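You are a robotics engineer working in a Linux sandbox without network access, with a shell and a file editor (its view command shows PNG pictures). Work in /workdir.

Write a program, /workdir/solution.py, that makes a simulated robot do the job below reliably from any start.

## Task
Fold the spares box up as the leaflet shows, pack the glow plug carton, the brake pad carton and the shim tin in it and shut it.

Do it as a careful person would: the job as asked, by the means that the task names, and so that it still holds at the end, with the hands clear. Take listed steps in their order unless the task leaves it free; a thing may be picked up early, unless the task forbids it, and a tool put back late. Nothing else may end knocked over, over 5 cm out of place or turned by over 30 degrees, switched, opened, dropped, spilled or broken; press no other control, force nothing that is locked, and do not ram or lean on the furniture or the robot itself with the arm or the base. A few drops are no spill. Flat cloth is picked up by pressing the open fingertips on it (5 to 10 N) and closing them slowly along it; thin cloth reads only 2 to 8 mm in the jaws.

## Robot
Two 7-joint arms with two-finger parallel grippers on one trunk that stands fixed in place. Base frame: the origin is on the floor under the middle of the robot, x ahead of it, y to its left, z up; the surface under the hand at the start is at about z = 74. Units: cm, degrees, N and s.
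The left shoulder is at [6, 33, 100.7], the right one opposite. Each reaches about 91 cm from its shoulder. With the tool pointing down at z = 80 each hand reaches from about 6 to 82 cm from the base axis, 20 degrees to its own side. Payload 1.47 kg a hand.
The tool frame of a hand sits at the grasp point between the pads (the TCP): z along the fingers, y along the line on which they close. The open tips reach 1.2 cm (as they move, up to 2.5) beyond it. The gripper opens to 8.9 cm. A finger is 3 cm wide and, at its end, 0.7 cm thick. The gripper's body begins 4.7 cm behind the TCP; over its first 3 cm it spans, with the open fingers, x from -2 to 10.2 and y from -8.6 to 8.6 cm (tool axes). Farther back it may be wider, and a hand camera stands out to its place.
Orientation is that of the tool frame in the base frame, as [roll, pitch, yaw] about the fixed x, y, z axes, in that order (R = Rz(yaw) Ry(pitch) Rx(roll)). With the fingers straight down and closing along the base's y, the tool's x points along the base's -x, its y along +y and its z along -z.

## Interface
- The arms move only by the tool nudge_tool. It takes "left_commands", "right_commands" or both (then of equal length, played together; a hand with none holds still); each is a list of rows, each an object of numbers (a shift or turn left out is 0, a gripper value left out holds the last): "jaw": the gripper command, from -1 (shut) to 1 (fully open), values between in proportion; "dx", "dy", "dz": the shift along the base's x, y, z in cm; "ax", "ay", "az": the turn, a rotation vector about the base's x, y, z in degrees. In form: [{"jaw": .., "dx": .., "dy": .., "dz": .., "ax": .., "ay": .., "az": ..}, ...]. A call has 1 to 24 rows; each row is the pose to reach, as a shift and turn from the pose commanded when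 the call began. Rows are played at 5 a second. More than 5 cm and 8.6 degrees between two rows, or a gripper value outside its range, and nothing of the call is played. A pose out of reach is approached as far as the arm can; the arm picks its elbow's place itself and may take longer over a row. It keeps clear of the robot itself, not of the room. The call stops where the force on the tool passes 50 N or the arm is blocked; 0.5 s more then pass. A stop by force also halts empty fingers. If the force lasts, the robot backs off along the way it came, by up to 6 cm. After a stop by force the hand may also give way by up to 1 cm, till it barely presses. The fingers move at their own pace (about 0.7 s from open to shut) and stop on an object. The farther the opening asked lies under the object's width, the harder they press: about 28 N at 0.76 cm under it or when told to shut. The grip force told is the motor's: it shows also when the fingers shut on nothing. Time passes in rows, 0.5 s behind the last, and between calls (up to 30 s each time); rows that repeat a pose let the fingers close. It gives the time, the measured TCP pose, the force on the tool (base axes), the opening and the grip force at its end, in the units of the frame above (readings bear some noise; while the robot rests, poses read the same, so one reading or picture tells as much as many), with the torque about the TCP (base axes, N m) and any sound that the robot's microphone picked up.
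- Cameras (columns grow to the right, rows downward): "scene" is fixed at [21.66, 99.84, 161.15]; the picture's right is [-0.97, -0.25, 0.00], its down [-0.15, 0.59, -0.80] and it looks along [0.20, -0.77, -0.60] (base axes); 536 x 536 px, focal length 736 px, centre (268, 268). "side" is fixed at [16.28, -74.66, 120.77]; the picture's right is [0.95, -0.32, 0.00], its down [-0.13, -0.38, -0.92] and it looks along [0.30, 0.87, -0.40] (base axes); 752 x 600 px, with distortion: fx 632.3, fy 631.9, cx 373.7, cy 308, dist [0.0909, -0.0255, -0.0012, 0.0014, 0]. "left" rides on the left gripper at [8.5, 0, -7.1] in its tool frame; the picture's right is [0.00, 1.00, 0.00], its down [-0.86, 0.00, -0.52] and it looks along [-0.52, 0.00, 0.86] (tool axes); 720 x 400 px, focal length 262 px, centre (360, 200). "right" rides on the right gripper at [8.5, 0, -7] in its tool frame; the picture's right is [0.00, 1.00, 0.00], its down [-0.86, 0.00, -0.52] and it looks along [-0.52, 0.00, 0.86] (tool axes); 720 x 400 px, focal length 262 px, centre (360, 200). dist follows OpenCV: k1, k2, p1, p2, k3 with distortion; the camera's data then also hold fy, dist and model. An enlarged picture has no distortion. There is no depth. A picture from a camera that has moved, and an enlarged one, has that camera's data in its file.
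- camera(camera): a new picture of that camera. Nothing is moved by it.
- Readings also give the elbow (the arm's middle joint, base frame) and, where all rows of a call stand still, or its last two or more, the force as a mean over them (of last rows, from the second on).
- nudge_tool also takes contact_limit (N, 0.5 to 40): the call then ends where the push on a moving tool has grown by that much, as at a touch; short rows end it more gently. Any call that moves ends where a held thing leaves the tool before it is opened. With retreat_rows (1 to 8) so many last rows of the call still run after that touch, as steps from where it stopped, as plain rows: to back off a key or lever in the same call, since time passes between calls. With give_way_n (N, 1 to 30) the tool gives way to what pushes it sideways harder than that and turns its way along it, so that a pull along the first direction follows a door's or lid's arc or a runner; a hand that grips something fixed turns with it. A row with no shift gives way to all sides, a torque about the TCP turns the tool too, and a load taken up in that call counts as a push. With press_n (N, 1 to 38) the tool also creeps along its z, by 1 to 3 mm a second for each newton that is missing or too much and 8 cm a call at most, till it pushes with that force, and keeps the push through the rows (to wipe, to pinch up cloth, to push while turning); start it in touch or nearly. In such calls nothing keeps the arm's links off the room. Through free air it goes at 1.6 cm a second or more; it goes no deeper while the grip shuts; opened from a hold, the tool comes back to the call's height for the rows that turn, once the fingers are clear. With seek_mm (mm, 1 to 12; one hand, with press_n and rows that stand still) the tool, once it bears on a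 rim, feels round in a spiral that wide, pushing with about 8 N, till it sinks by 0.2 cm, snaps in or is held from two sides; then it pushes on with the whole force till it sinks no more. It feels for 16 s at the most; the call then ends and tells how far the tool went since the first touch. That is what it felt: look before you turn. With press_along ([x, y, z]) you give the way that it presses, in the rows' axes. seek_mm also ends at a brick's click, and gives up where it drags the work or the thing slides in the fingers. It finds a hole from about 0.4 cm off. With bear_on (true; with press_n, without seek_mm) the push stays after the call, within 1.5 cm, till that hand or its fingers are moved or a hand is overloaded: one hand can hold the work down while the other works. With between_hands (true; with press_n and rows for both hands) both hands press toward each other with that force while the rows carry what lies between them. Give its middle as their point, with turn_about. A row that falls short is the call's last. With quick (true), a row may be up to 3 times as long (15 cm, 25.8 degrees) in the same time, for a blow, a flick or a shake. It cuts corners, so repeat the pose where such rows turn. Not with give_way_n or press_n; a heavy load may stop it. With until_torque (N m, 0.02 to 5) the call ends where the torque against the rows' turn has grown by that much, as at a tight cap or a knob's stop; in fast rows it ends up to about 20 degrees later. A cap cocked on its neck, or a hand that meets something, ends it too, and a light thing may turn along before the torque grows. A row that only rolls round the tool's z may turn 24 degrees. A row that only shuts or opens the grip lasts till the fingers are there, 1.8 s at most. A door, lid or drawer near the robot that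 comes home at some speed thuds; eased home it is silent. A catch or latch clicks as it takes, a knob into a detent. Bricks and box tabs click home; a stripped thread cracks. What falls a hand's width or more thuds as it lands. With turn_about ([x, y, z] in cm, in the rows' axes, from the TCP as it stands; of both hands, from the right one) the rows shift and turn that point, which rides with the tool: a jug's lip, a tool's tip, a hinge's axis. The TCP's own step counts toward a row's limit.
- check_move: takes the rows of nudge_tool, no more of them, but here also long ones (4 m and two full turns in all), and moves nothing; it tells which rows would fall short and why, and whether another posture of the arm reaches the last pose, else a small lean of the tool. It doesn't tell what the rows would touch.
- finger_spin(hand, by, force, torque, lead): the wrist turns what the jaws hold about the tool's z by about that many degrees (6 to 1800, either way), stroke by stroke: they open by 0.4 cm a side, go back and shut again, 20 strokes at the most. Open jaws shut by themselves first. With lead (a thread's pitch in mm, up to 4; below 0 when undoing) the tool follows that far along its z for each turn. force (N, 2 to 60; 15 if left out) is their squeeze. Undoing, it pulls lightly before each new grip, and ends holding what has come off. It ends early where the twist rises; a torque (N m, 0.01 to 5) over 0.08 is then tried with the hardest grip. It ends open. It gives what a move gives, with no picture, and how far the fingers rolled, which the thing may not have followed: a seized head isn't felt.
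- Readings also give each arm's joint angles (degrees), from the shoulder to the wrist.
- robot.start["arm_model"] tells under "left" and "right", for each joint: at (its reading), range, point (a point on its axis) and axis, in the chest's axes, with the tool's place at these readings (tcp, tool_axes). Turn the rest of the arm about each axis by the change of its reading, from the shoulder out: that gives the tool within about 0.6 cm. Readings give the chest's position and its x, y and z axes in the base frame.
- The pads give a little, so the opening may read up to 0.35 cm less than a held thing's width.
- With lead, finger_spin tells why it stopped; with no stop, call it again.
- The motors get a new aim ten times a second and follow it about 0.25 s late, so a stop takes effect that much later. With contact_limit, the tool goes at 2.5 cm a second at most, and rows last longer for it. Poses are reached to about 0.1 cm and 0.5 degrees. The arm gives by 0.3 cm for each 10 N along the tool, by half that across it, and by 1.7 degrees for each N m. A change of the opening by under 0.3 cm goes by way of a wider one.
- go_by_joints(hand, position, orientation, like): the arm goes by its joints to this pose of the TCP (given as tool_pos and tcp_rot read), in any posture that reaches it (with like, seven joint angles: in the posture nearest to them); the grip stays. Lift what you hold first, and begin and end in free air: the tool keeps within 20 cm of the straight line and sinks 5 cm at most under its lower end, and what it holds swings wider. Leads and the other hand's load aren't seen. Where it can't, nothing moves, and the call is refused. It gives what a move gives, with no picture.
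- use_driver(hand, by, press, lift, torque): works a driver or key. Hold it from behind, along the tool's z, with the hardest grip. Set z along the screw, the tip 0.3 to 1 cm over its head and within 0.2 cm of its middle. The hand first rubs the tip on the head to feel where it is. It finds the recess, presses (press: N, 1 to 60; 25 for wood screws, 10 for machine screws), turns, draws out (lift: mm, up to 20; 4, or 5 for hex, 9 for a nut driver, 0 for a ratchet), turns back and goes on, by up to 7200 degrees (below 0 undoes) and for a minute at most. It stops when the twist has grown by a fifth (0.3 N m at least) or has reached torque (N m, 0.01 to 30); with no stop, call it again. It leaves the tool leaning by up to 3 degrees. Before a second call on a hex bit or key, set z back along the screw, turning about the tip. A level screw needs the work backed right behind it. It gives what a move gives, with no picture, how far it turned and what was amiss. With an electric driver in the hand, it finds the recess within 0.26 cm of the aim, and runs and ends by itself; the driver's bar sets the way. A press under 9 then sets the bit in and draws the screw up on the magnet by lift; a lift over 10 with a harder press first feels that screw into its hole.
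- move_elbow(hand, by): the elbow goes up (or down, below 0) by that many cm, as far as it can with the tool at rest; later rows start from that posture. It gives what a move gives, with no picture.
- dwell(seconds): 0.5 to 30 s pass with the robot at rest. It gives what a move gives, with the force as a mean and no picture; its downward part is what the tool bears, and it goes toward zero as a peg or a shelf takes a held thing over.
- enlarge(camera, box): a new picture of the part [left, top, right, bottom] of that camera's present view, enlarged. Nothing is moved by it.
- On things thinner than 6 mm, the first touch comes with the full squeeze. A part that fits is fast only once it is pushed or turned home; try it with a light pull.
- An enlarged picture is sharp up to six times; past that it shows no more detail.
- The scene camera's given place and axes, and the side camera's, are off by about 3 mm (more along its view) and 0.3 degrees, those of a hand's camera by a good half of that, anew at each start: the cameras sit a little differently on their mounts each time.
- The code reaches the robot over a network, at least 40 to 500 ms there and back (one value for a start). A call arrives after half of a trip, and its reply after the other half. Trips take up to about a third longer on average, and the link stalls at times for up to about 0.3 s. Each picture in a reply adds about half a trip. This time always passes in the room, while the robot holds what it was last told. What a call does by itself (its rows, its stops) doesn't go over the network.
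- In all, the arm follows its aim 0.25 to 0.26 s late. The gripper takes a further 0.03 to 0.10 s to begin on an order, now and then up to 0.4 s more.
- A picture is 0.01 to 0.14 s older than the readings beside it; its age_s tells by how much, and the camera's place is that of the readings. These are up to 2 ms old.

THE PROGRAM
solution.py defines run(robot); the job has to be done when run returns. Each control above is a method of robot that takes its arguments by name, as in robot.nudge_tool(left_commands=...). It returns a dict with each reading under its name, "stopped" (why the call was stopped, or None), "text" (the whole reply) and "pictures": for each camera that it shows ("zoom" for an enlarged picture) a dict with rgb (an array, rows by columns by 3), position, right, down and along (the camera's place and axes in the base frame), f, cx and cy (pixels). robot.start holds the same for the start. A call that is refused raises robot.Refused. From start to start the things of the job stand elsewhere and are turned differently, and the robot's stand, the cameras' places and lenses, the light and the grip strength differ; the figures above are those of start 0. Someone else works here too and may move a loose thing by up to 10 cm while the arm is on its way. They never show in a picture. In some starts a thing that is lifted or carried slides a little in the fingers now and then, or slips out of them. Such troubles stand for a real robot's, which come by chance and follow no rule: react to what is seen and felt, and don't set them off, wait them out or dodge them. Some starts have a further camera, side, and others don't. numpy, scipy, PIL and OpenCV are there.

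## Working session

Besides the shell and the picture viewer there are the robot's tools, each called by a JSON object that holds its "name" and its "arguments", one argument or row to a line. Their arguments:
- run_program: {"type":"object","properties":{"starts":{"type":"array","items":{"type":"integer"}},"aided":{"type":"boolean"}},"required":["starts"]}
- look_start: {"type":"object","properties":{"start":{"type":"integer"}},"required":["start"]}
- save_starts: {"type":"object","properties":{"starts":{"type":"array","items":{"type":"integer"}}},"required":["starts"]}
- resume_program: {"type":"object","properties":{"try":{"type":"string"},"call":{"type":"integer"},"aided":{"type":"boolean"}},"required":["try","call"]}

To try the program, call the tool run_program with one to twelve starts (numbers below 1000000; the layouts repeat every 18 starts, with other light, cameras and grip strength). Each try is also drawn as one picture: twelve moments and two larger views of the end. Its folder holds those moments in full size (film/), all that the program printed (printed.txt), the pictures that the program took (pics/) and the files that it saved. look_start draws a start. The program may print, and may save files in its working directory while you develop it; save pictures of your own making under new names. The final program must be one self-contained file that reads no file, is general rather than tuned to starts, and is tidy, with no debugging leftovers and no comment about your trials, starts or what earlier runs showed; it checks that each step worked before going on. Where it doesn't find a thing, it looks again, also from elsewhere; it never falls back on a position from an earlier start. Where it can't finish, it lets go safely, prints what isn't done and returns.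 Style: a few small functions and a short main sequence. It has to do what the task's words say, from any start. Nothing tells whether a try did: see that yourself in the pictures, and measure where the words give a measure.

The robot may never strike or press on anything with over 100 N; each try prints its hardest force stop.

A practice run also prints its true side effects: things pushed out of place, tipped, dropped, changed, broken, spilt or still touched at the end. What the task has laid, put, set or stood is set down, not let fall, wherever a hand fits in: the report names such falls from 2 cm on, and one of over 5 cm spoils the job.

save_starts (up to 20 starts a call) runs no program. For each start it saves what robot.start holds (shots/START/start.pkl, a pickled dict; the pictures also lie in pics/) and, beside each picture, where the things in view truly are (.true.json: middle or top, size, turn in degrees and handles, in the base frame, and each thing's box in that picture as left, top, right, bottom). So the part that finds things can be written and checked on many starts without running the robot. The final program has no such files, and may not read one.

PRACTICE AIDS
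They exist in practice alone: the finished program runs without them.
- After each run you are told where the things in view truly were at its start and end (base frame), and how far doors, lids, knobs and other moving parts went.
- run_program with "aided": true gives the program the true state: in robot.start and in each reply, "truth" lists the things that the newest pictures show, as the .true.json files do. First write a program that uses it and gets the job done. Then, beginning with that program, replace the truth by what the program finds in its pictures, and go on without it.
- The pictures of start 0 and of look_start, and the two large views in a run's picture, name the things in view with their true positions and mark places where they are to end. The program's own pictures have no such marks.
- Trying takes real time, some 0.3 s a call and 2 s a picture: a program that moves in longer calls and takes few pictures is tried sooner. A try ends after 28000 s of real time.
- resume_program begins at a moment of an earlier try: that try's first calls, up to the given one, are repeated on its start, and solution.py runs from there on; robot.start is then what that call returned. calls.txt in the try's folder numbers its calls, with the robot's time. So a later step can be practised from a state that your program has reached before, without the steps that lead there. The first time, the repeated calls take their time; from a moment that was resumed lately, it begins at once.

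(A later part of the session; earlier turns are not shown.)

```bash
cd /workdir && ls && wc -l src/*.py dev.py && cat build.sh && cat src/1_model.py src/2_vision.py
```

```text
__pycache__
build.sh
dev.py
exp.py
lib_018.py
lib_dev.py
montage.py
ortho.py
pics
runs
shots
solution.py
src
start0
tmp
  113 src/1_model.py
  153 src/2_vision.py
  148 src/3_arms.py
   92 src/4_box.py
  215 src/5_tray.py
  161 src/6_lid.py
  152 src/7_pack.py
   37 src/8_main.py
  113 dev.py
 1184 total
#!/bin/bash
cd /workdir; cat src/*.py > solution.py
[ "$1" = dev ] && cat dev.py >> solution.py
[ -n "$2" ] && cat $2 >> solution.py
python3 -m py_compile solution.py
"""Fold the spares box, pack the two cartons and the tin in it and shut it.

Lengths are in cm, angles in degrees, forces in N. The box frame has its origin
under the middle of the base, u toward the lid, v to the left and w up.
"""
import itertools
import re

import cv2
import numpy as np
from scipy.optimize import least_squares
from scipy.spatial.transform import Rotation

HANDS = ("left", "right")
SIDE = {"left": 1, "right": -1}
OTHER = {"left": "right", "right": "left"}
UP = np.array([0.0, 0.0, 1.0])
TABLE = 74.0


class Failed(Exception):
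    """A step that could not be done."""


def sin(a):
    return np.sin(np.radians(a))


def cos(a):
    return np.cos(np.radians(a))


def unit(v):
    return v / np.maximum(np.linalg.norm(v, axis=-1, keepdims=True), 1e-9)


def spin(vector):
    """The matrix of a rotation vector."""
    return cv2.Rodrigues(np.radians(np.array(vector, float)))[0]


def nearest(angle, to, period=360):
    return to + (angle - to + period / 2) % period - period / 2


# ---------------------------------------------------------------- the box

def mirrored(half):
    return half + [(u, -v) for u, v in reversed(half)]


def blank_panels():
    """For each panel: its parent, the way out across its crease, and its outline in the flat blank."""
    panels = {
        "base": (None, (1, 0), mirrored([(-7.15, 7.65), (7.15, 7.65)])),
        "front": ("base", (-1, 0), mirrored([(-7.15, 7.8), (-11.45, 7.8)])),
        "top": ("front", (-1, 0), mirrored([(-11.45, 7.4), (-12.15, 7.4)])),
        "inner": ("top", (-1, 0), mirrored([(-12.15, 7.4), (-16.27, 7.1), (-16.27, 5.9), (-16.57, 5.9),
                                            (-16.57, 2.5), (-16.27, 2.5)])),
        "back": ("base", (1, 0), mirrored([(7.15, 7.75), (11.45, 7.75)])),
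        "lid": ("back", (1, 0), mirrored([(11.45, 7.2), (24.8, 7.2)])),
        "flap": ("lid", (1, 0), mirrored([(24.8, 6.8), (28.35, 5.6)])),
    }
    for h, s in SIDE.items():
        for name, parent, out, outline in (
                ("side", "base", (0, s), [(-6.8, 7.65), (6.8, 7.65), (6.8, 12.0), (-6.8, 12.0)]),
                ("front ear", h + " side", (-1, 0),
                 [(-6.8, 7.95), (-6.8, 11.8), (-10.45, 11.8), (-12.4, 10.8), (-12.4, 7.95)]),
                ("back ear", h + " side", (1, 0), [(6.8, 7.95), (6.8, 11.8), (9.9, 11.8), (11.9, 10.8), (11.9, 7.95)]),
                ("wing", "lid", (0, s),
                 [(12.05, 7.2), (12.75, 8.7), (14.3, 9.9), (16.2, 10.75), (22.85, 10.75), (24.25, 7.2)])):
            panels[f"{h} {name}"] = (parent, out, [(u, s * v) for u, v in outline])
    return {name: (parent, np.array([*out, 0.0]), np.array([(u, v, 0.15) for u, v in outline]))
            for name, (parent, out, outline) in panels.items()}


def outline_samples():
    """Points along all panel edges: the panel's number, the point, and the way out of the panel there."""
    rows = []
    for k, (_, _, outline) in enumerate(PANELS.values()):
        ahead = np.roll(outline, -1, axis=0)
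        winding = np.sign(np.cross(outline, ahead)[:, 2].sum())
        for a, b in zip(outline, ahead):
            n = int(np.linalg.norm(b - a) / 0.55)
            rows += [(k, a + (b - a) * (i + 0.5) / n, winding * np.cross(unit(b - a), UP)) for i in range(n)]
    return [np.array(column) for column in zip(*rows)]


PANELS = blank_panels()
EDGE_PANEL, EDGE_POINT, EDGE_OUT = outline_samples()
PLACE = ("x", "y", "turn")


def panel_frames(state):
    """Rotation and shift that take each panel from the flat blank to the room."""
    frames = {}
    for name, (parent, out, outline) in PANELS.items():
        if parent is None:
            frames[name] = spin(UP * state["turn"]), np.array([state["x"], state["y"], state["z"]])
        else:
            (R, t), fold = frames[parent], spin(np.array([out[1], -out[0], 0]) * state[name])
            frames[name] = R @ fold, t + R @ (outline[0] - fold @ outline[0])
    return [np.array(column) for column in zip(*frames.values())]


def edge_points(frames, eye, which):
    """These edge samples in the room, on the face of the card that the eye sees, and their ways out."""
    R, t = (part[EDGE_PANEL[which]] for part in frames)
    point = np.einsum("nij,nj->ni", R, EDGE_POINT[which]) + t
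    normal = R[:, :, 2]
    face = np.sign(((eye - point) * normal).sum(1, keepdims=True))
    return point + 0.15 * face * normal, np.einsum("nij,nj->ni", R, EDGE_OUT[which])


# ---------------------------------------------------------------- seeing

class View:
    """One picture with its camera. `fix` (shift, turn) corrects how the camera sits on its mount."""

    def __init__(self, picture, fix, spheres=()):
        self.rgb = cv2.GaussianBlur(picture["rgb"].astype(np.float32), (0, 0), 0.7)
        self.eye = np.array(picture["position"], float)
        self.axes = np.array([picture[k] for k in ("right", "down", "along")], float)
        self.f, self.centre, self.fix = picture["f"], np.array([picture["cx"], picture["cy"]]) - 0.5, fix
        self.tint = np.log((self.rgb[..., 2] + 6) / (self.rgb[..., 0] + 6))
        dark = (self.rgb.max(2) < 0.33 * np.percentile(self.rgb.max(2), 85)).astype(np.uint8)
        hidden = cv2.dilate(cv2.morphologyEx(dark, cv2.MORPH_OPEN, np.ones((9, 9))), np.ones((9, 9)))
        for *middle, radius in spheres:
            shell = np.array(middle) + radius * unit(np.array(list(itertools.product((-1.0, -0.4, 0.4, 1.0), repeat=3))))
            shell = shell[(shell - self.eye) @ self.axes[2] > 1]
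            if len(shell) > 2:
                cv2.fillConvexPoly(hidden, cv2.convexHull(self.project(shell).astype(np.int32)), 1)
        self.clear = 1 - hidden.astype(np.float32)

    def project(self, points):
        p = (points - self.eye) @ (spin(self.fix[3:]) @ self.axes).T + self.fix[:3]
        return self.centre + self.f * p[..., :2] / np.maximum(p[..., 2:], 0.5)

    def on_level(self, pixels, z):
        """Where the rays through these pixels meet the level z."""
        axes = spin(self.fix[3:]) @ self.axes
        eye = self.eye - self.fix[:3] @ axes
        ray = np.c_[(pixels - self.centre) / self.f, np.ones(len(pixels))] @ axes
        return eye + ray * (z - eye[2]) / np.minimum(ray[:, 2:], -1e-3)

    def fill(self, polygons):
        mask = np.zeros(self.tint.shape, np.uint8)
        for polygon in polygons:
            cv2.fillPoly(mask, [np.round(self.project(polygon) * 16).astype(np.int32)], 1, shift=4)
        return mask

    def shape(self, frames):
        """The pixels that the box covers."""
        faces = [(outline + 0.15 * np.sign((self.eye - R @ outline[0] - t) @ R[:, 2]) * UP) @ R.T + t
                 for (_, _, outline), R, t in zip(PANELS.values(), *frames)]
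        return cv2.morphologyEx(self.fill(faces), cv2.MORPH_CLOSE, np.ones((5, 5)))

    def rim(self, frames):
        """The edge samples on the box's outline in this picture: numbers, pixels and outward normals."""
        point, out = edge_points(frames, self.eye, slice(None))
        pixel = self.project(point)
        along = unit(self.project(point + 0.1 * np.cross(out, frames[0][EDGE_PANEL][:, :, 2])) - pixel)
        normal = along[:, ::-1] * [1, -1]
        normal *= np.sign(((self.project(point + 0.1 * out) - pixel) * normal).sum(1, keepdims=True))
        gap = np.maximum(0.45 * self.f / np.linalg.norm(point - self.eye, axis=1, keepdims=True), 4)
        shape = self.shape(frames).astype(np.float32)
        cover = pick(shape, pixel[:, None] + normal[:, None] * np.stack([gap * 0 - 3, gap * 0 + 2, gap], 1))
        which = np.flatnonzero((cover[:, 0] > 0.9) & (cover[:, 1:].max(1) < 0.1))
        return which, pixel[which], normal[which]

    def learn_card(self, frames):
        """Set `white` (zero on wood, the card's brightness on card) and `card` (-1 wood, 1 card, 0 hidden)."""
        inside = self.tint[(self.shape(frames) > 0) & (self.clear > 0)]
        level = np.percentile(inside if len(inside) > 200 else self.tint, 65)
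        self.white = self.rgb[..., 2] - np.exp(level - 0.4) * self.rgb[..., 0]
        self.card = np.clip((self.tint - level + 0.22) / 0.1, -1, 1) * self.clear


def pick(image, pixels):
    """Image values at a two-dimensional array of pixel places; zero outside the image."""
    if pixels.size == 0:
        return np.zeros(pixels.shape[:2], np.float32)
    return cv2.remap(image, pixels.astype(np.float32), None, cv2.INTER_LINEAR)


def find_edges(view, frames, reach):
    """Match the box's outline to card edges up to `reach` cm off it. Also gives the samples that are in sight."""
    which, pixel, normal = view.rim(frames)
    span = int(max(3, reach * view.f / np.linalg.norm(frames[1][0] - view.eye)))
    line = pixel[:, None] + normal[:, None] * np.arange(-span - 3, span + 4)[None, :, None]
    white, card, clear = (pick(image, line) for image in (view.white, view.card, view.clear))
    step = white[:, 2:-4] - white[:, 4:-2]
    good = (card[:, :-6] > 0) & (white[:, 6:] < 0.45 * white[:, :-6]) & (np.minimum(clear[:, :-6], clear[:, 6:]) > 0.9)
    best = np.argmax(step * good * (1 - 0.5 * np.abs(np.linspace(-1, 1, 2 * span + 1))), axis=1)
    rows = np.arange(len(which))
    near = np.clip(best[:, None] + np.arange(-2, 3), 0, 2 * span)
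    weight = np.maximum(step[rows[:, None], near], 1e-3) ** 2
    edge = pixel + normal * ((near * weight).sum(1) / weight.sum(1) - span)[:, None]
    found = good[rows, best]
    return which[found], edge[found], normal[found], which[clear[:, span:span + 7].min(1) > 0.9]


def fit(views, state, free, reaches=(1.2, 0.6, 0.3), fixes=()):
    """Fit the values in `free` (name: how unsure it is), and the cameras' `fixes`, to the outlines in the views."""
    start = np.array([state[k] for k in free] + [0.0] * 6 * len(fixes))
    spread = np.array([*free.values()] + [0.2] * 6 * len(fixes))
    x = np.concatenate([start[:len(free)], *fixes])

    def frames_at(x):
        for fix, value in zip(fixes, x[len(free):].reshape(-1, 6)):
            fix[:] = value
        return panel_frames({**state, **dict(zip(free, x))})

    def residuals(x):
        frames = frames_at(x)
        misses = np.concatenate([((v.project(edge_points(frames, v.eye, which)[0]) - edge) * normal).sum(1)
                                 for v, (which, edge, normal, _) in zip(views, matches)])
        return np.r_[np.sign(misses) * np.sqrt(np.log1p((misses / soft) ** 2)) * soft, (x - start) / spread]

    for reach in reaches:
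        frames, soft = frames_at(x), 4 * reach
        for view in views:
            view.learn_card(frames)
        matches = [find_edges(view, frames, reach) for view in views]
        x = least_squares(residuals, x, x_scale=spread, max_nfev=12).x
    frames_at(x)
    return {**state, **dict(zip(free, x))}


def agreement(views, state, panels=PANELS):
    """The share of these panels' outline that lies on card edges, of what is in sight."""
    frames, wanted = panel_frames(state), np.isin(list(PANELS), list(panels))[EDGE_PANEL]
    matches = [find_edges(view, frames, 0.25) for view in views]
    return sum(wanted[m[0]].sum() for m in matches) / max(sum(wanted[m[3]].sum() for m in matches), 12)


def search_place(views, state, shift, turn):
    """The best match of the box's outline within `shift` cm and `turn` degrees, on a coarse grid."""
    frames, middle = panel_frames(state), np.array([state["x"], state["y"], 0])
    steps = np.arange(-shift, shift + 0.1, 1.25)
    shifts = np.array([(dx, dy, 0) for dx in steps for dy in steps], np.float32)
    turns = np.arange(-turn, turn + 0.1, 3.0)
    score = np.zeros((len(turns), len(shifts)))
    for view in views:
        high = View.__new__(View)
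        high.__dict__.update(view.__dict__, centre=view.centre + np.subtract(view.centre, view.project(frames[1][0])))
        point, out = edge_points(frames, view.eye, high.rim(frames)[0][::3])
        for k, angle in enumerate(turns):
            inner, outer = (view.project((point + way * out - middle) @ spin(UP * angle).T + middle + shifts[:, None])
                            for way in (-0.9, 0.9))
            contrast = np.clip(pick(view.tint, inner) - pick(view.tint, outer), -0.3, 0.3)
            score[k] += (contrast * pick(view.clear, inner) * pick(view.clear, outer)).sum(1)
    k, i = np.unravel_index(score.argmax(), score.shape)
    return {**state, "x": state["x"] + shifts[i, 0], "y": state["y"] + shifts[i, 1], "turn": state["turn"] + turns[k]}


def search_folds(views, state, choices):
    """Of all combinations of these fold angles, the one that covers most card and least wood."""
    def score(trial):
        frames = panel_frames(trial)
        return sum((view.card * view.shape(frames)).sum() for view in views)

    for view in views:
        view.learn_card(panel_frames(state))
    return max(({**state, **dict(zip(choices, angles))} for angles in itertools.product(*choices.values())), key=score)
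```

```bash
cd /workdir && cat src/3_arms.py src/4_box.py
```

```text
# ---------------------------------------------------------------- the arms
# A pose is [x, y, z of the TCP, yaw, lean about x, lean about y, jaw opening].

DOWN = np.diag([-1.0, 1.0, -1.0])
OPEN = 8.9


def tip_length(gap):
    """How far the fingertips reach beyond the TCP at this opening."""
    return np.interp(gap, [0, 2.2, 4.44, 6.7, 8.9], [2.44, 2.48, 2.36, 1.95, 1.24])


def orientation(pose):
    return spin([pose[4], pose[5], 0]) @ spin(UP * pose[3]) @ DOWN


def make_pose(tcp, R, yaw_near, gap):
    axis = np.cross(UP, -R[:, 2])
    lean = unit(axis) * np.degrees(np.arctan2(np.linalg.norm(axis), -R[2, 2]))
    turn = spin(-lean) @ R @ DOWN
    return np.array([*tcp, nearest(np.degrees(np.arctan2(turn[1, 0], turn[0, 0])), yaw_near), *lean[:2], gap])


def shifted(pose, by=(0, 0, 0), gap=None):
    return np.array([*(pose[:3] + by), *pose[3:6], pose[6] if gap is None else gap])


def stretch(h, pose):
    """How far the wrist is from the shoulder; the arm ends at about 72."""
    return np.linalg.norm(pose[:3] - 24.7 * orientation(pose)[:, 2] - [6, 33 * SIDE[h], 100.7])


class Arms:
    """Plays poses on the two arms and keeps what they last were told and what they read."""

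    def __init__(self, robot):
        self.robot, self.reading, self.clicks = robot, robot.start, 0
        self.pose, self.unsure = {}, set()
        for h in HANDS:
            wrist = robot.start["arm_model"][h]
            middle = make_pose(*self.measured(h), 0, 0)[3] - wrist["at"][6] * np.sign(wrist["axis"][6][2])
            yaw = nearest(middle, 150 * SIDE[h]) + wrist["at"][6] * np.sign(wrist["axis"][6][2])
            self.pose[h] = make_pose(*self.measured(h), yaw, min(self.width(h), OPEN))

    def call(self, name, **arguments):
        self.reading = getattr(self.robot, name)(**arguments)
        self.clicks += sum(line.count("click") for line in self.reading["text"].splitlines() if "heard" in line)

    def measured(self, h):
        turn = Rotation.from_euler("xyz", self.reading[h + "_tcp_rot"], degrees=True)
        return np.array(self.reading[h + "_tool_pos"], float), turn.as_matrix()

    def force(self, h):
        return np.array(self.reading.get(h + "_mean force", self.reading[h + "_wrist_force"]), float)

    def width(self, h):
        return max(self.reading[h + "_gripper_width"], 0)

    def sync(self, h):
        self.pose[h] = make_pose(*self.measured(h), self.pose[h][3], self.pose[h][6])

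    def spheres(self, h):
        """Balls (x, y, z, radius) that cover this hand and its forearm."""
        tcp, R = self.measured(h)
        half = self.width(h) / 2
        hand = np.array([(0, half, 0.8, 2), (0, -half, 0.8, 2), (0, 2.5 + half / 1.5, -3, 3), (0, -2.5 - half / 1.5, -3, 3),
                         (0, 2.5, -7, 3.8), (0, -2.5, -7, 3.8), (0, 0, -12, 5.5), (-4.4, 0, -10, 3), (8.6, 0, -8, 3),
                         (5.5, 0, -11, 2), (0, 0, -18, 5.5), (0, 0, -25, 7)])
        forearm = np.linspace(tcp - 25 * R[:, 2], self.reading[h + "_elbow"], 6)[1:]
        return np.r_[np.c_[tcp + hand[:, :3] @ R.T, hand[:, 3]], np.c_[forearm, np.full(5, 8)]]

    def rows(self, ways, step):
        """Poses from the present ones through the ways, close enough together to be played."""
        rows = [np.array([self.pose[h] for h in ways])]
        for goal in np.array(list(ways.values())).swapaxes(0, 1):
            d = goal - rows[-1]
            need = np.maximum(np.linalg.norm(d[:, :3], axis=1) / step, (abs(d[:, 3]) + np.hypot(d[:, 4], d[:, 5])) / 8)
            rows += list(np.linspace(rows[-1], goal, max(1, int(np.ceil(need.max() - 1e-6))) + 1)[1:])
        return rows[1:]

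    def commands(self, h, poses):
        start, rows = self.pose[h], []
        for before, pose in zip([start, *poses], poses):
            turn = Rotation.from_matrix(orientation(pose) @ orientation(start).T).as_rotvec(degrees=True)
            rows.append(dict(zip(("dx", "dy", "dz", "ax", "ay", "az"), map(float, [*(pose[:3] - start[:3]), *turn]))))
            if abs(pose[6] - before[6]) > 1e-6:
                rows[-1]["jaw"] = float(np.clip(2 * pose[6] / OPEN - 1, -1, 1))
        return rows

    def play(self, ways, step=4.0, carrying=False, **options):
        """Take each hand through its poses. True if a touch or the loss of a carried thing ended that early."""
        rows = self.rows(ways, step)
        while rows:
            part = np.array(rows[:21])
            self.call("nudge_tool", **{h + "_commands": self.commands(h, part[:, k]) for k, h in enumerate(ways)}, **options)
            stopped = self.reading["stopped"] or ""
            row = re.search(r"row (\d+)", stopped)
            done = min(int(row.group(1)), len(part)) if row else len(part)
            short = "short by" in self.reading["text"]
            for h, pose in zip(ways, part[done - 1]):
                self.pose[h] = pose.copy()
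                if stopped or short or "press_n" in options:
                    self.sync(h)
                    self.unsure.add(h)
            miss = max(np.linalg.norm(self.pose[h][:3] - pose[:3]) for h, pose in zip(ways, part[-1]))
            if "left the tool" in stopped and not carrying:
                rows = self.rows(dict(zip(ways, np.array(rows[done - 1:]).swapaxes(0, 1))), max(step, 1))
            elif stopped and ("contact_limit" in options or "left the tool" in stopped):
                return True
            elif stopped or short and miss > 1.5:
                raise Failed(stopped or "a place is out of reach")
            else:
                rows = self.rows(dict(zip(ways, np.array(rows[21:]).swapaxes(0, 1))), step * 1.1) if rows[21:] else []
        for h in self.unsure & set(ways):
            if not options and np.linalg.norm(self.force(h)) < 2.5:
                self.sync(h)
                self.unsure.remove(h)
        return False

    def move(self, h, *poses, **options):
        return self.play({h: poses}, **options)

    def nudge(self, h, by, **options):
        return self.move(h, *[shifted(self.pose[h], by)] * 2, **options)

    def jaw(self, h, gap):
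        self.move(h, shifted(self.pose[h], gap=gap))
        return self.width(h)

    def press(self, h, force, pose=None, rows=4, **options):
        self.move(h, *[self.pose[h] if pose is None else pose] * rows, press_n=force, press_along=[0, 0, -1], **options)

    def lift_off(self, h, by=3.5):
        """Go straight up out of a touch. Only in free air does the reading show what the arm is told."""
        self.unsure.add(h)
        self.move(h, shifted(self.pose[h], UP * by))

    def travel(self, goals, over=10):
        """Take hands to their goals by a way on which the TCPs stay `over` cm above the table."""
        def raised(pose):
            return shifted(pose, UP * max(0, TABLE + over - pose[2]))

        self.play({h: [raised(self.pose[h]), raised(goal), goal] for h, goal in goals.items()})

    def wait(self, seconds):
        self.call("dwell", seconds=seconds)


# ---------------------------------------------------------------- where the box is

class Box:
    """The box's place and fold angles as last seen, and hand poses given in its frame."""

    def __init__(self, arms):
        self.arms, self.views = arms, []
        self.state = {**dict.fromkeys(PANELS, 0.0), "x": 45.0, "y": 5.0, "z": TABLE, "turn": 0.0}
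        self.fix = {camera: np.zeros(6) for camera in (*HANDS, "scene")}

    def way(self, uvw):
        return spin(UP * self.state["turn"]) @ uvw

    def point(self, uvw):
        return self.way(uvw) + [self.state[k] for k in "xyz"]

    def local(self, point):
        return (point - self.point((0, 0, 0))) @ spin(UP * self.state["turn"])

    def at(self, tip, yaw, lean=(0, 0), gap=0.0, off=(0, 0, 0)):
        """The pose with the point `off` from the fingertips' middle at `tip`, the hand leaning toward (u, v)."""
        tilt = self.way((-lean[1], lean[0], 0))
        tcp = self.point(tip) + spin(tilt) @ (UP * tip_length(gap) - self.way(off))
        return np.array([*tcp, yaw + self.state["turn"], *tilt[:2], gap])

    def aimed(self, tip, rise, camera, gap, yaw_near):
        """The pose with the fingertips' middle at `tip`, the hand along `rise`, its camera toward `camera`."""
        z = -unit(self.way(rise))
        y = unit(np.cross(z, self.way(camera)))
        return make_pose(self.point(tip) - z * tip_length(gap), np.c_[np.cross(y, z), y, z], yaw_near + self.state["turn"], gap)

    def lookout(self, h, u, v, w, yaw=90):
        """The pose in which the hand's camera looks straight down from (u, v to the hand's side, w)."""
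        toward = np.array([-cos(yaw), -SIDE[h] * sin(yaw), 0])
        return self.at((u, SIDE[h] * v, w) - 3 * toward - 11.5 * UP, SIDE[h] * yaw, -31 * toward[:2], OPEN)

    def view(self, camera, picture=None):
        picture = picture or self.arms.robot.camera(camera=camera)["pictures"][camera]
        return View(picture, self.fix[camera], [s for h in HANDS if h != camera for s in self.arms.spheres(h)])

    def look(self, cameras=HANDS, *folds):
        """Take pictures and follow the box in them. Each of `folds` gives creases with the angles to try together.

        Gives how far the box has moved; if it is not near its last place, it is searched for.
        """
        self.views = views = [self.view(camera) for camera in cameras]
        free = {"x": 1.5, "y": 1.5, "turn": 4, **{name: 8 for choices in folds for name in choices}}
        for reach in (0, 12):
            state = search_place(views, self.state, reach, 36) if reach else self.state
            for choices in folds:
                state = search_folds(views, state, choices)
            state = fit(views, state, free)
            if agreement(views, state) > 0.62:
                moved = np.hypot(state["x"] - self.state["x"], state["y"] - self.state["y"])
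                moved += abs(state["turn"] - self.state["turn"]) / 5
                self.state = state
                return moved
        raise Failed("the box is not where it was")

    def survey(self, *folds):
        """Look down on the box with both hands, again from its new place if it has moved."""
        height = 38 if self.state["back"] > 15 else 30
        for _ in range(3):
            self.arms.travel({h: self.lookout(h, 4, 7.5, height) for h in HANDS}, over=height - 13)
            if self.look(HANDS, *folds) < 4:
                return
        raise Failed("the box does not stay in one place")


def find_blank(arms, box):
    """Find the flat blank, and learn from it how the hand cameras sit on their mounts."""
    views = [box.view(camera, arms.robot.start["pictures"].get(camera)) for camera in box.fix]
    for _ in range(3):
        rough = search_place(views, {**box.state, "x": 45.0, "y": 5.0, "turn": 0.0}, 30, 75)
        box.state = fit(views, rough, {"x": 3, "y": 3, "turn": 5}, (2, 1.2, 0.6))
        if agreement(views, box.state) < 0.6:
            box.state.update(x=45.0, y=0.0, turn=0.0)
        views = []
        for poses in ({h: box.lookout(h, 4, 7.5, 32) for h in HANDS},
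                      {h: box.at((8, SIDE[h] * 13, 15), SIDE[h] * 180, (-8, SIDE[h] * 10), OPEN) for h in HANDS}):
            arms.travel(poses, over=18)
            views += [box.view(h) for h in HANDS]
        state = fit(views, box.state, {"x": 2, "y": 2, "turn": 4, "z": 0.05}, (1.5, 0.8, 0.4, 0.3), [box.fix[h] for h in HANDS])
        if min(agreement([view], state) for view in views) > 0.8:
            box.state, box.views = state, views
            return
        for h in HANDS:
            box.fix[h][:] = 0
        views = views[2:] + [box.view("scene")]
    raise Failed("the blank was not found")
```

```bash
cd /workdir && cat src/5_tray.py src/6_lid.py
```

```text
# ---------------------------------------------------------------- folding the tray

FINGER = np.array([(1.55, 0), (1.55, -0.65), (0.8, -1.3), (-0.8, -1.3), (-1.55, -0.65), (-1.55, 0)])


def hold_down(arms, box, h, u):
    """Pin the base to the table with this hand and bring the other one beside its side wall."""
    s, worker = SIDE[h], OTHER[h]

    def holder(w):
        return box.at((u, s * 2.6, w), s * 90, (0, s * 33))

    arms.travel({k: box.at((3, SIDE[k] * 17, 10), SIDE[k] * 135) for k in HANDS}, over=12)
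    for _ in range(3):
        arms.travel({h: holder(7), worker: box.at((6, -s * 14, 9), -s * 180, gap=OPEN)}, over=11)
        if box.look() < 0.8:
            break
    arms.move(h, holder(2.3))
    arms.move(h, holder(0.3), contact_limit=4, step=0.4)
    arms.press(h, 19, bear_on=True)
    for _ in range(2):
        arms.press(h, 32, shifted(arms.pose[h], arms.force(h) * [0.04, 0.055, 0]), bear_on=True)
    if arms.force(h)[2] < 20 or box.look() > 1.2:
        raise Failed("the base is not held down")


def lift_edge(arms, box, h, crease, out, length, yaw, angle, push, first):
    """Push on the cut edge of a flat panel and lift it by friction. True if the edge came along."""
    out, way = np.array(out, float), box.way(out)

    def beside(w):
        return box.at(crease + out * (length + 0.55) + UP * w, yaw, off=-0.65 * out)

    arms.travel({h: beside(2.5)})
    arms.move(h, beside(0.7))
    arms.move(h, beside(-0.4), contact_limit=4, step=0.2)
    arms.unsure.discard(h)
    arms.nudge(h, -0.12 * UP)
    arms.move(h, shifted(arms.pose[h], -way * (0.55 + first / 30)), step=0.15)
    for _ in range(4):
        missing = first - arms.force(h) @ way
        if missing > 1.5:
            arms.nudge(h, -way * min(0.6, missing / 16), step=0.15)
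    lag = arms.measured(h)[0] - arms.pose[h][:3]
    give = lag @ way
    start = shifted(arms.pose[h], way * give + UP * lag[2])

    def arc(a, load=1):
        sunk = load * give * np.interp(a, [0, 20], [1, push / first])
        return shifted(start, way * ((length - sunk) * cos(a) - length) + UP * (length - load * push * 0.028) * sin(a))

    arms.move(h, *[arc(a) for a in (0, 1, 2, 4, *np.linspace(6, angle, 15))])
    came = np.linalg.norm(arms.force(h)) > 0.35 * push
    free = shifted(arc(angle, 0), 0.3 * UP)
    arms.move(h, shifted(free, way * 0.6), shifted(free, way * (length * (1 - cos(angle)) + 1.2)), step=1)
    return came


def overfold_side(arms, box, h, u, angle):
    """Go under a side wall's raised edge and fold it far over, so that it springs back to upright."""
    s = SIDE[h]

    def at(x, w, lean=15):
        return box.at((u, s * (7.65 + x), w), s * 180, (0, s * lean), off=(0, -0.65 * s, 0))

    def arc(a):
        return at(3.5 * cos(a) + 0.15 * sin(a), 0.15 + 3.5 * sin(a) - 0.15 * cos(a), np.interp(a, [20, 60], [10, 15]))

    arms.move(h, at(5.2, 3.5, 10), at(5.2, 0.4, 10), at(4, 0.4, 10), *[arc(a) for a in np.linspace(20, angle, 12)], arc(angle))
    for _ in range(2):
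        if np.linalg.norm(arms.force(h)) < 25:
            arms.nudge(h, arc(angle)[:3] - arms.measured(h)[0])
    arms.wait(12)
    arms.move(h, *[at(3.5 * cos(a) + 0.4, 3.5 * sin(a) + 0.4) for a in np.arange(angle - 10, 80, -15)], at(2.2, 3.8), at(2.5, 7))


def look_over_side(arms, box, h):
    arms.travel({h: box.lookout(h, 0, 5.5, 27, 180)}, over=12)
    box.look(HANDS, {h + " side": range(0, 100, 10)})


def raise_side(arms, box, h, u):
    s, side = SIDE[h], h + " side"
    for angle in (150, 153, 156, 158):
        if box.state[side] > 12 or lift_edge(arms, box, h, (u, s * 7.65, 0), (0, s, 0), 4.35, s * 180, 48, 17, 17):
            arms.travel({h: box.at((u, s * 13.5, 3.5), s * 180)}, over=0 if box.state[side] <= 12 else 10)
            overfold_side(arms, box, h, u, angle)
        look_over_side(arms, box, h)
        if box.state[side] > 82:
            return
    raise Failed(f"the {side} does not stand")


def pinch_ear(arms, box, h, end, angle):
    """Sweep an ear round with one pad and pinch it against its side wall, so that it springs back to square."""
    s = SIDE[h]
    finger = FINGER * [1, s]

    def at(a, gap=None, w=1.4, clear=0):
        along, behind = np.array([end * cos(a), -s * sin(a)]), np.array([end * sin(a), s * cos(a)])
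        weight = np.exp(-4 * finger @ behind)
        touch = weight @ finger / weight.sum()
        pad = (6.8 * end, 7.65 * s) + along * (3.6 - touch @ along) + behind * (0.15 + clear - (finger @ behind).min())
        gap = gap or 7.85 - s * pad[1]
        return box.at((pad[0], pad[1] + s * gap / 2, w), s * 180, gap=gap)

    arms.travel({h: at(0, 5.5, 7, 2)}, over=9)
    arms.move(h, at(0, 5.5, clear=2), *[at(a, 5.5) for a in np.linspace(0, 115, 12)])
    arms.move(h, at(120, 4.6), at(125, 3.9), *[at(a) for a in np.linspace(130, angle, 4)])
    arms.wait(1)
    arms.move(h, at(130, 4), at(110, 5.5), at(95, 5.5), at(80, 5.5), at(75, 5.5, 7))


def ear_angle(box, view, ear):
    """The angle at which the ear's upper cut edge shows as a dark line on the card."""
    a, b = PANELS[ear][2][1:3]
    line, k = np.linspace(a, b, 12)[3:], list(PANELS).index(ear)

    def darkness(angle):
        R, t = (part[k] for part in panel_frames({**box.state, ear: angle}))
        white = pick(view.white, view.project((line + np.array([-0.45, 0, 0.45])[:, None, None] * UP) @ R.T + t))
        return (np.minimum(white[0], white[2]) - white[1]).mean()

    return max(range(0, 130, 2), key=darkness)


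def fold_ears(arms, box, h):
    ears = {h + " back ear": 1, h + " front ear": -1}
    for angle in (163, 166, 168):
        for ear, end in ears.items():
            if box.state[ear] < 78:
                pinch_ear(arms, box, h, end, angle)
                box.state[ear] = 90
        look_over_side(arms, box, h)
        box.state.update({ear: ear_angle(box, box.views[HANDS.index(h)], ear) for ear in ears})
        if min(box.state[ear] for ear in ears) >= 78:
            return
    raise Failed(f"the {h} ears do not stay in")


def stand_front(arms, box, h):
    """Go under the raised inner wall with the finger's narrow side and push the front wall upright."""
    def at(u, w, lean):
        return box.at((u, 0, w), SIDE[h] * 180, (-lean, 0), off=(1.55, 0, 0))

    arms.travel({h: at(-17.3, 4.5, 6)}, over=7)
    arms.move(h, at(-17.3, 0.45, 6))
    arms.move(h, at(-15, 0.45, 6), at(-13.3, 0.55, 8), at(-12.4, 0.6, 8), at(-11.6, 1.2, 10), at(-10.7, 1.9, 12),
              at(-9.3, 2.7, 12), at(-8, 3.2, 10), at(-6.9, 3.4, 8), step=0.4)
    arms.wait(5)
    arms.move(h, at(-9, 3.6, 10), at(-13, 5, 15))


def roll_front(arms, box, h):
    """Roll the inner wall over the ears and down into the tray."""
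    def at(u, w):
        return box.at((u, 0, w), SIDE[h] * 90, (-15, 0), off=(0.65, 0, 0))

    arms.move(h, at(-13.5, 5))
    arms.move(h, at(-10.5, 5.2), at(-7.5, 6.1), at(-6, 6.4), at(-4.6, 6.1), at(-3.3, 5), at(-3.1, 3.8), at(-3.3, 2.7), step=0.4)
    arms.wait(5)
    arms.move(h, at(-3.5, 5), at(-5, 7), at(-8, 8.5))


def pinch_front(arms, box, h):
    """Gather the front and inner walls between the jaws and close them. True if they have come together."""
    def at(u, w, lean, gap):
        return box.at((u, 0, w), SIDE[h] * 90, (-lean, 0), gap, (-gap / 2, 0, 0))

    arms.move(h, at(-11.5, 8.5, 22, 6), at(-11.5, 2.6, 22, 6))
    arms.move(h, at(-9.5, 2.9, 22, 6), at(-8.3, 3.5, 24, 6), at(-7.1, 3.9, 26, 6), at(-7.1, 3.9, 27, 4), at(-7.1, 3.2, 18, 3.6),
              at(-7.2, 2.3, 8, 3), at(-7.2, 1.8, 0, 2.2), step=0.4)
    arms.move(h, at(-7.25, 1.9, 0, 1.4), *[at(-6.8, 2, 0, 0)] * 3, step=0.4)
    for _ in range(6):
        if arms.width(h) > 1.5:
            arms.nudge(h, 0.15 * UP)
    together = 0.8 < arms.width(h) < 1.5
    arms.jaw(h, 3)
    arms.move(h, at(-8.3, 8, 0, 3))
    return together


def press_front(arms, box, h):
    """Press on the front wall's top, which drives the tabs into their slots."""
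    arms.travel({h: box.at((-6.75, 0, 6), SIDE[h] * 90)}, over=9)
    arms.move(h, box.at((-6.75, 0, 4), SIDE[h] * 90), contact_limit=4, step=0.3)
    arms.press(h, 24, rows=8)
    arms.lift_off(h)


def lock_front(arms, box, h):
    folds = {"front": range(0, 95, 15), "top": (0, 50, 90)}, {"inner": range(0, 95, 15)}
    for _ in range(4):
        if box.state["front"] < 25:
            if box.state["inner"] < 10:
                lift_edge(arms, box, h, (-11.8, 0, 0), (-1, 0, 0), 4.47, SIDE[h] * 90, 70, 19, 10)
                box.look(HANDS, {"inner": range(0, 50, 10)})
            if box.state["inner"] < 10:
                continue
            stand_front(arms, box, h)
        else:
            arms.travel({h: box.at((-15, 0, 5), SIDE[h] * 90, (-15, 0))}, over=12)
        roll_front(arms, box, h)
        arms.clicks = 0
        if pinch_front(arms, box, h):
            for _ in range(2):
                press_front(arms, box, h)
                if arms.clicks:
                    box.state.update(front=90, top=90, inner=90)
                    return
        arms.travel({h: box.lookout(h, -8, 6, 28)}, over=12)
        box.look(HANDS, *folds)
    raise Failed("the front wall is not locked")


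# ---------------------------------------------------------------- the back wall and the lid

LID_FOLDS = {"back": range(20, 91, 10), "lid": range(0, 71, 10)}


def lid_axes(back, lid):
    """The middle of the lid's crease, the way along the lid, and the way out of its inner face."""
    e = back + lid
    return np.array([7.15 + 4.3 * cos(back), 0, 0.15 + 4.3 * sin(back)]), np.array([cos(e), 0, sin(e)]), np.array([-sin(e), 0, cos(e)])


def handy_place(box):
    """A place on the blank's own strip of table where both hands get round the box best."""
    def cost(state):
        def away(h, u, v):
            return np.linalg.norm((spin(UP * state["turn"]) @ (u, v, 0))[:2] + (state["x"] - 6, state["y"] - 33 * SIDE[h]))

        far, near = max(away(h, 27, 34 * SIDE[h]) for h in HANDS), min(away(h, -22, 0) for h in HANDS)
        moved = np.hypot(state["x"] - box.state["x"], state["y"] - box.state["y"])
        return max(far - 65, 0) + max(20 - near, 0) + 0.4 * moved + 0.01 * abs(state["turn"] - box.state["turn"])

    return min(({**box.state, **dict(zip("xy", box.point((u, 0, 0)))), "turn": turn}
                for u in range(-7, 5) for turn in range(-20, 21, 2)), key=cost)


def raise_back(arms, box):
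    """Lift the tray by its front wall, put a finger under the lid, set the tray down and fold the back wall up."""
    h = min(HANDS, key=lambda k: stretch(k, box.at((16, SIDE[k] * 9, 4), 0, (0, SIDE[k] * 50))))
    s, grip = SIDE[h], OTHER[h]

    def pinch(w, gap):
        return box.at((-6.8, -s * 3.3, w), -s * 90, (0, -s * 31), gap)

    def under(v, w=3.6):
        return box.at((16, s * v, w), s * 90, (0, s * 50))

    def behind(back, lid, along, v, yaw, lean):
        crease, a, n = lid_axes(back, lid)
        return box.at(crease + a * along - n * 1.45 + (0, s * v, 0), s * yaw, (lean[0], s * lean[1]))

    for _ in range(3):
        arms.travel({grip: pinch(8, 3), h: under(18, 8)}, over=11)
        if box.look() < 0.8:
            break
    arms.move(grip, pinch(2, 3), step=1.5)
    if not 0.7 < arms.jaw(grip, 0) < 1.3:
        raise Failed("the front wall is not in the jaws")
    if arms.move(grip, pinch(8.5, 0), step=1.5, carrying=True):
        raise Failed("the tray slipped from the jaws")
    arms.move(h, under(16), under(9.3), step=2)
    arms.move(grip, pinch(2, 0), step=1)
    way = [behind(35, 0, 6, 9.3, 90, (0, 50)), behind(60, 0, 6, 9.3, 90, (0, 50)), behind(86, 0, 6.5, 9.3, 135, (5, 48)),
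           behind(90, 20, 7.5, 7, 180, (10, 45)), behind(90, 42, 8, 5.5, 180, (15, 42))]
    arms.move(h, *way, step=0.8)
    arms.wait(6)
    arms.move(h, *way[3:1:-1], behind(45, 12, 6, 9.3, 90, (0, 50)), behind(35, 12, 6, 16, 90, (0, 50)), step=1.5)
    arms.move(h, box.at((6, s * 24, 16), s * 90, (0, s * 31)))
    here, there, way = box.state, handy_place(box), []
    for share in np.linspace(0, 1, 7):
        box.state = {**here, **{k: here[k] + share * (there[k] - here[k]) for k in PLACE}, "back": 44, "lid": 20}
        way.append(pinch(2, 0))
    arms.move(grip, *way, step=1)
    arms.jaw(grip, 3)
    arms.move(grip, pinch(8, 3))


def crease_wings(arms, box):
    """Pinch both wings and bend each in. They spring half way back, and will later press on the side walls."""
    crease, a, n = lid_axes(box.state["back"], box.state["lid"])

    def at(h, angle, gap, off=0):
        side = np.array([0, SIDE[h], 0])
        out = side * cos(angle) + n * sin(angle)
        rise = a * cos(35) + out * sin(35)
        return box.aimed(crease + side * 7.2 + a * 8 + out * 2.2 + rise * off, rise, -out, gap, SIDE[h] * (90 + angle))

    arms.travel({h: at(h, box.state[h + " wing"], 5, 7) for h in HANDS}, over=22)
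    arms.play({h: [at(h, box.state[h + " wing"], 5), at(h, box.state[h + " wing"], 5)] for h in HANDS}, step=2)
    arms.play({h: [at(h, box.state[h + " wing"], 0)] for h in HANDS})
    if all(0.12 < arms.width(h) < 0.7 for h in HANDS):
        for h in HANDS:
            arms.move(h, *[at(h, t, 0) for t in (*np.linspace(box.state[h + " wing"], 100, 14), 100, 100, *np.linspace(100, 55, 7))])
            box.state[h + " wing"] = 55
    for off in (0, 7):
        arms.play({h: [at(h, box.state[h + " wing"], 2, off)] for h in HANDS})


def lower_lid(arms, box):
    """Take the lid's edges in the open jaws from both sides, squeeze the wings and lead them in between the side walls."""
    def both(*stages, **options):
        def at(h, back, lid, v, along, tilt=35, off=0):
            crease, a, n = lid_axes(back, lid)
            side, camera, top = np.array([0, SIDE[h], 0]), np.array([cos(tilt), 0, -sin(tilt)]), np.array([sin(tilt), 0, cos(tilt)])
            upper = crease + a * along - n * (0.15 + 1.55 * abs(camera @ n) + off) + side * (v - 2.12)
            return box.aimed(upper - 1.06 * (top - side), top + side, camera, 3, SIDE[h] * 180)

        arms.play({h: [at(h, *stage) for stage in stages] for h in HANDS}, **options)

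    rest = box.state["back"], box.state["lid"]
    tilt = np.clip(90 - sum(rest), 10, 30)
    arms.travel({h: box.at((12, SIDE[h] * 17, 14), SIDE[h] * 180, (0, SIDE[h] * 40), 3) for h in HANDS}, over=18)
    both((*rest, 15, 11, tilt, 2), (*rest, 8.6, 11, tilt, 2))
    both(*[stage for stage in ((62, 28, 8.6, 10.5, 25), (78, 32, 8.6, 9.7)) if sum(stage[:2]) > sum(rest)], (86, 36, 8.5, 9), step=0.7)
    box.state.update({"back": 80, "lid": 42})
    box.look(HANDS, {"back": (70, 80, 90), "lid": (35, 45)})
    both((86, 36, 8.5, 9), (86, 36, 6.8, 9), (91, 45, 6.8, 9), (91, 55, 6.8, 9), *[(91, 64, 6.8, 9)] * 2, (91, 64, 8, 9), step=0.5)
    both((91, 64, 11, 9, 35, 4), step=1)
    box.state.update({"back": 90, "lid": 61, "left wing": 88, "right wing": 88})


def flap_point(slope, flap, r):
    """The point of the flap's outer face `r` from its crease, with the lid `slope` degrees ajar."""
    b = flap - slope
    return np.array([7.15 - 13.35 * cos(slope) - r * cos(b) - 0.15 * sin(b), 0, 4.45 + 13.35 * sin(slope) - r * sin(b) + 0.15 * cos(b)])


def tuck_flap(arms, box, h):
    """With the other hand behind the box, crease the flap, then lead it in behind the front wall with the lid."""
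    s, backer = SIDE[h], OTHER[h]
    slope = 180 - box.state["back"] - box.state["lid"]

    def behind(u, w):
        return box.at((u, -s * 0.6, w), -s * 90, (0, -s * 20))

    def on_edge(slope, flap, lean, push):
        return box.at(flap_point(slope, flap, 3.55) + (push, 0, 0), s * 90, (lean, 0), off=(0.65, 0, 0.9))

    def round_corner(slope, flap, r, gap, off=0):
        return box.at(flap_point(slope, flap, r), s * 90, (-40, 0), gap, (-gap / 2, 0, -off))

    def on_lid(slope, lean, up=0):
        return box.at((7.15 - 11.1 * cos(slope), 0, 4.58 + 11.1 * sin(slope) + up), s * 90, (-lean, 0), 2.7, (1.35, 0, 0))

    arms.travel({backer: behind(10.5, 9), h: on_edge(slope, 0, 15, -3)}, over=19)
    arms.move(backer, behind(10, 2.2), behind(8.65, 2.2), step=1.5)
    if box.state["flap"] < 35:
        arms.move(h, on_edge(slope, 0, 15, -1), on_edge(slope, 0, 15, 0), step=0.5)
        arms.move(h, *[on_edge(slope - sunk, flap, lean, 0.4) for sunk, flap, lean in
                       ((1, 12, 15), (2, 25, 15), (2, 45, 10), (2, 70, 0), (2, 90, -5))], step=0.3)
        arms.move(h, shifted(arms.pose[h], box.way((-3, 0, 0.5))), shifted(arms.pose[h], box.way((-6, 0, 3))), step=1)
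        box.look(HANDS, {"lid": range(50, 71, 5), "flap": range(0, 91, 15)})
        slope = 180 - box.state["back"] - box.state["lid"]
    arms.move(h, round_corner(slope, 40, 2.3, 4.7, 2.5))
    arms.move(h, *[round_corner(slope, flap, 2.3, 4.7) for flap in (40, 60, 80, 100)], step=0.5)
    arms.move(h, *[round_corner(slope - 2, 100, 2.3, gap) for gap in (4, 3.3, 2.7, 2.7)], step=0.5)
    arms.move(h, round_corner(22, 110, 2.2, 2.7), round_corner(17, 110, 2.1, 2.7), round_corner(11.5, 110, 2.1, 2.7),
              on_lid(11, 38), on_lid(8.5, 28), on_lid(5.5, 18), on_lid(3.5, 11), step=0.3)
    arms.play({h: [on_lid(3.5, 11, 5)] * 2, backer: [behind(10, 2.2), behind(10, 9)]})
    box.state.update(back=89, lid=87, flap=90)


def press_lid(arms, box, h):
    """Press the lid flush, with a fingertip that also covers the front wall. Gives the height at which it stopped."""
    s = SIDE[h]
    arms.travel({h: box.at((-5.6, 0, 7), s * 180), OTHER[h]: box.lookout(OTHER[h], 4, 14, 30)}, over=11)
    arms.move(h, box.at((-5.6, 0, 4), s * 180), contact_limit=12, step=0.3)
    height = box.local(arms.measured(h)[0])[2] - tip_length(0)
    arms.lift_off(h)
    return height
```

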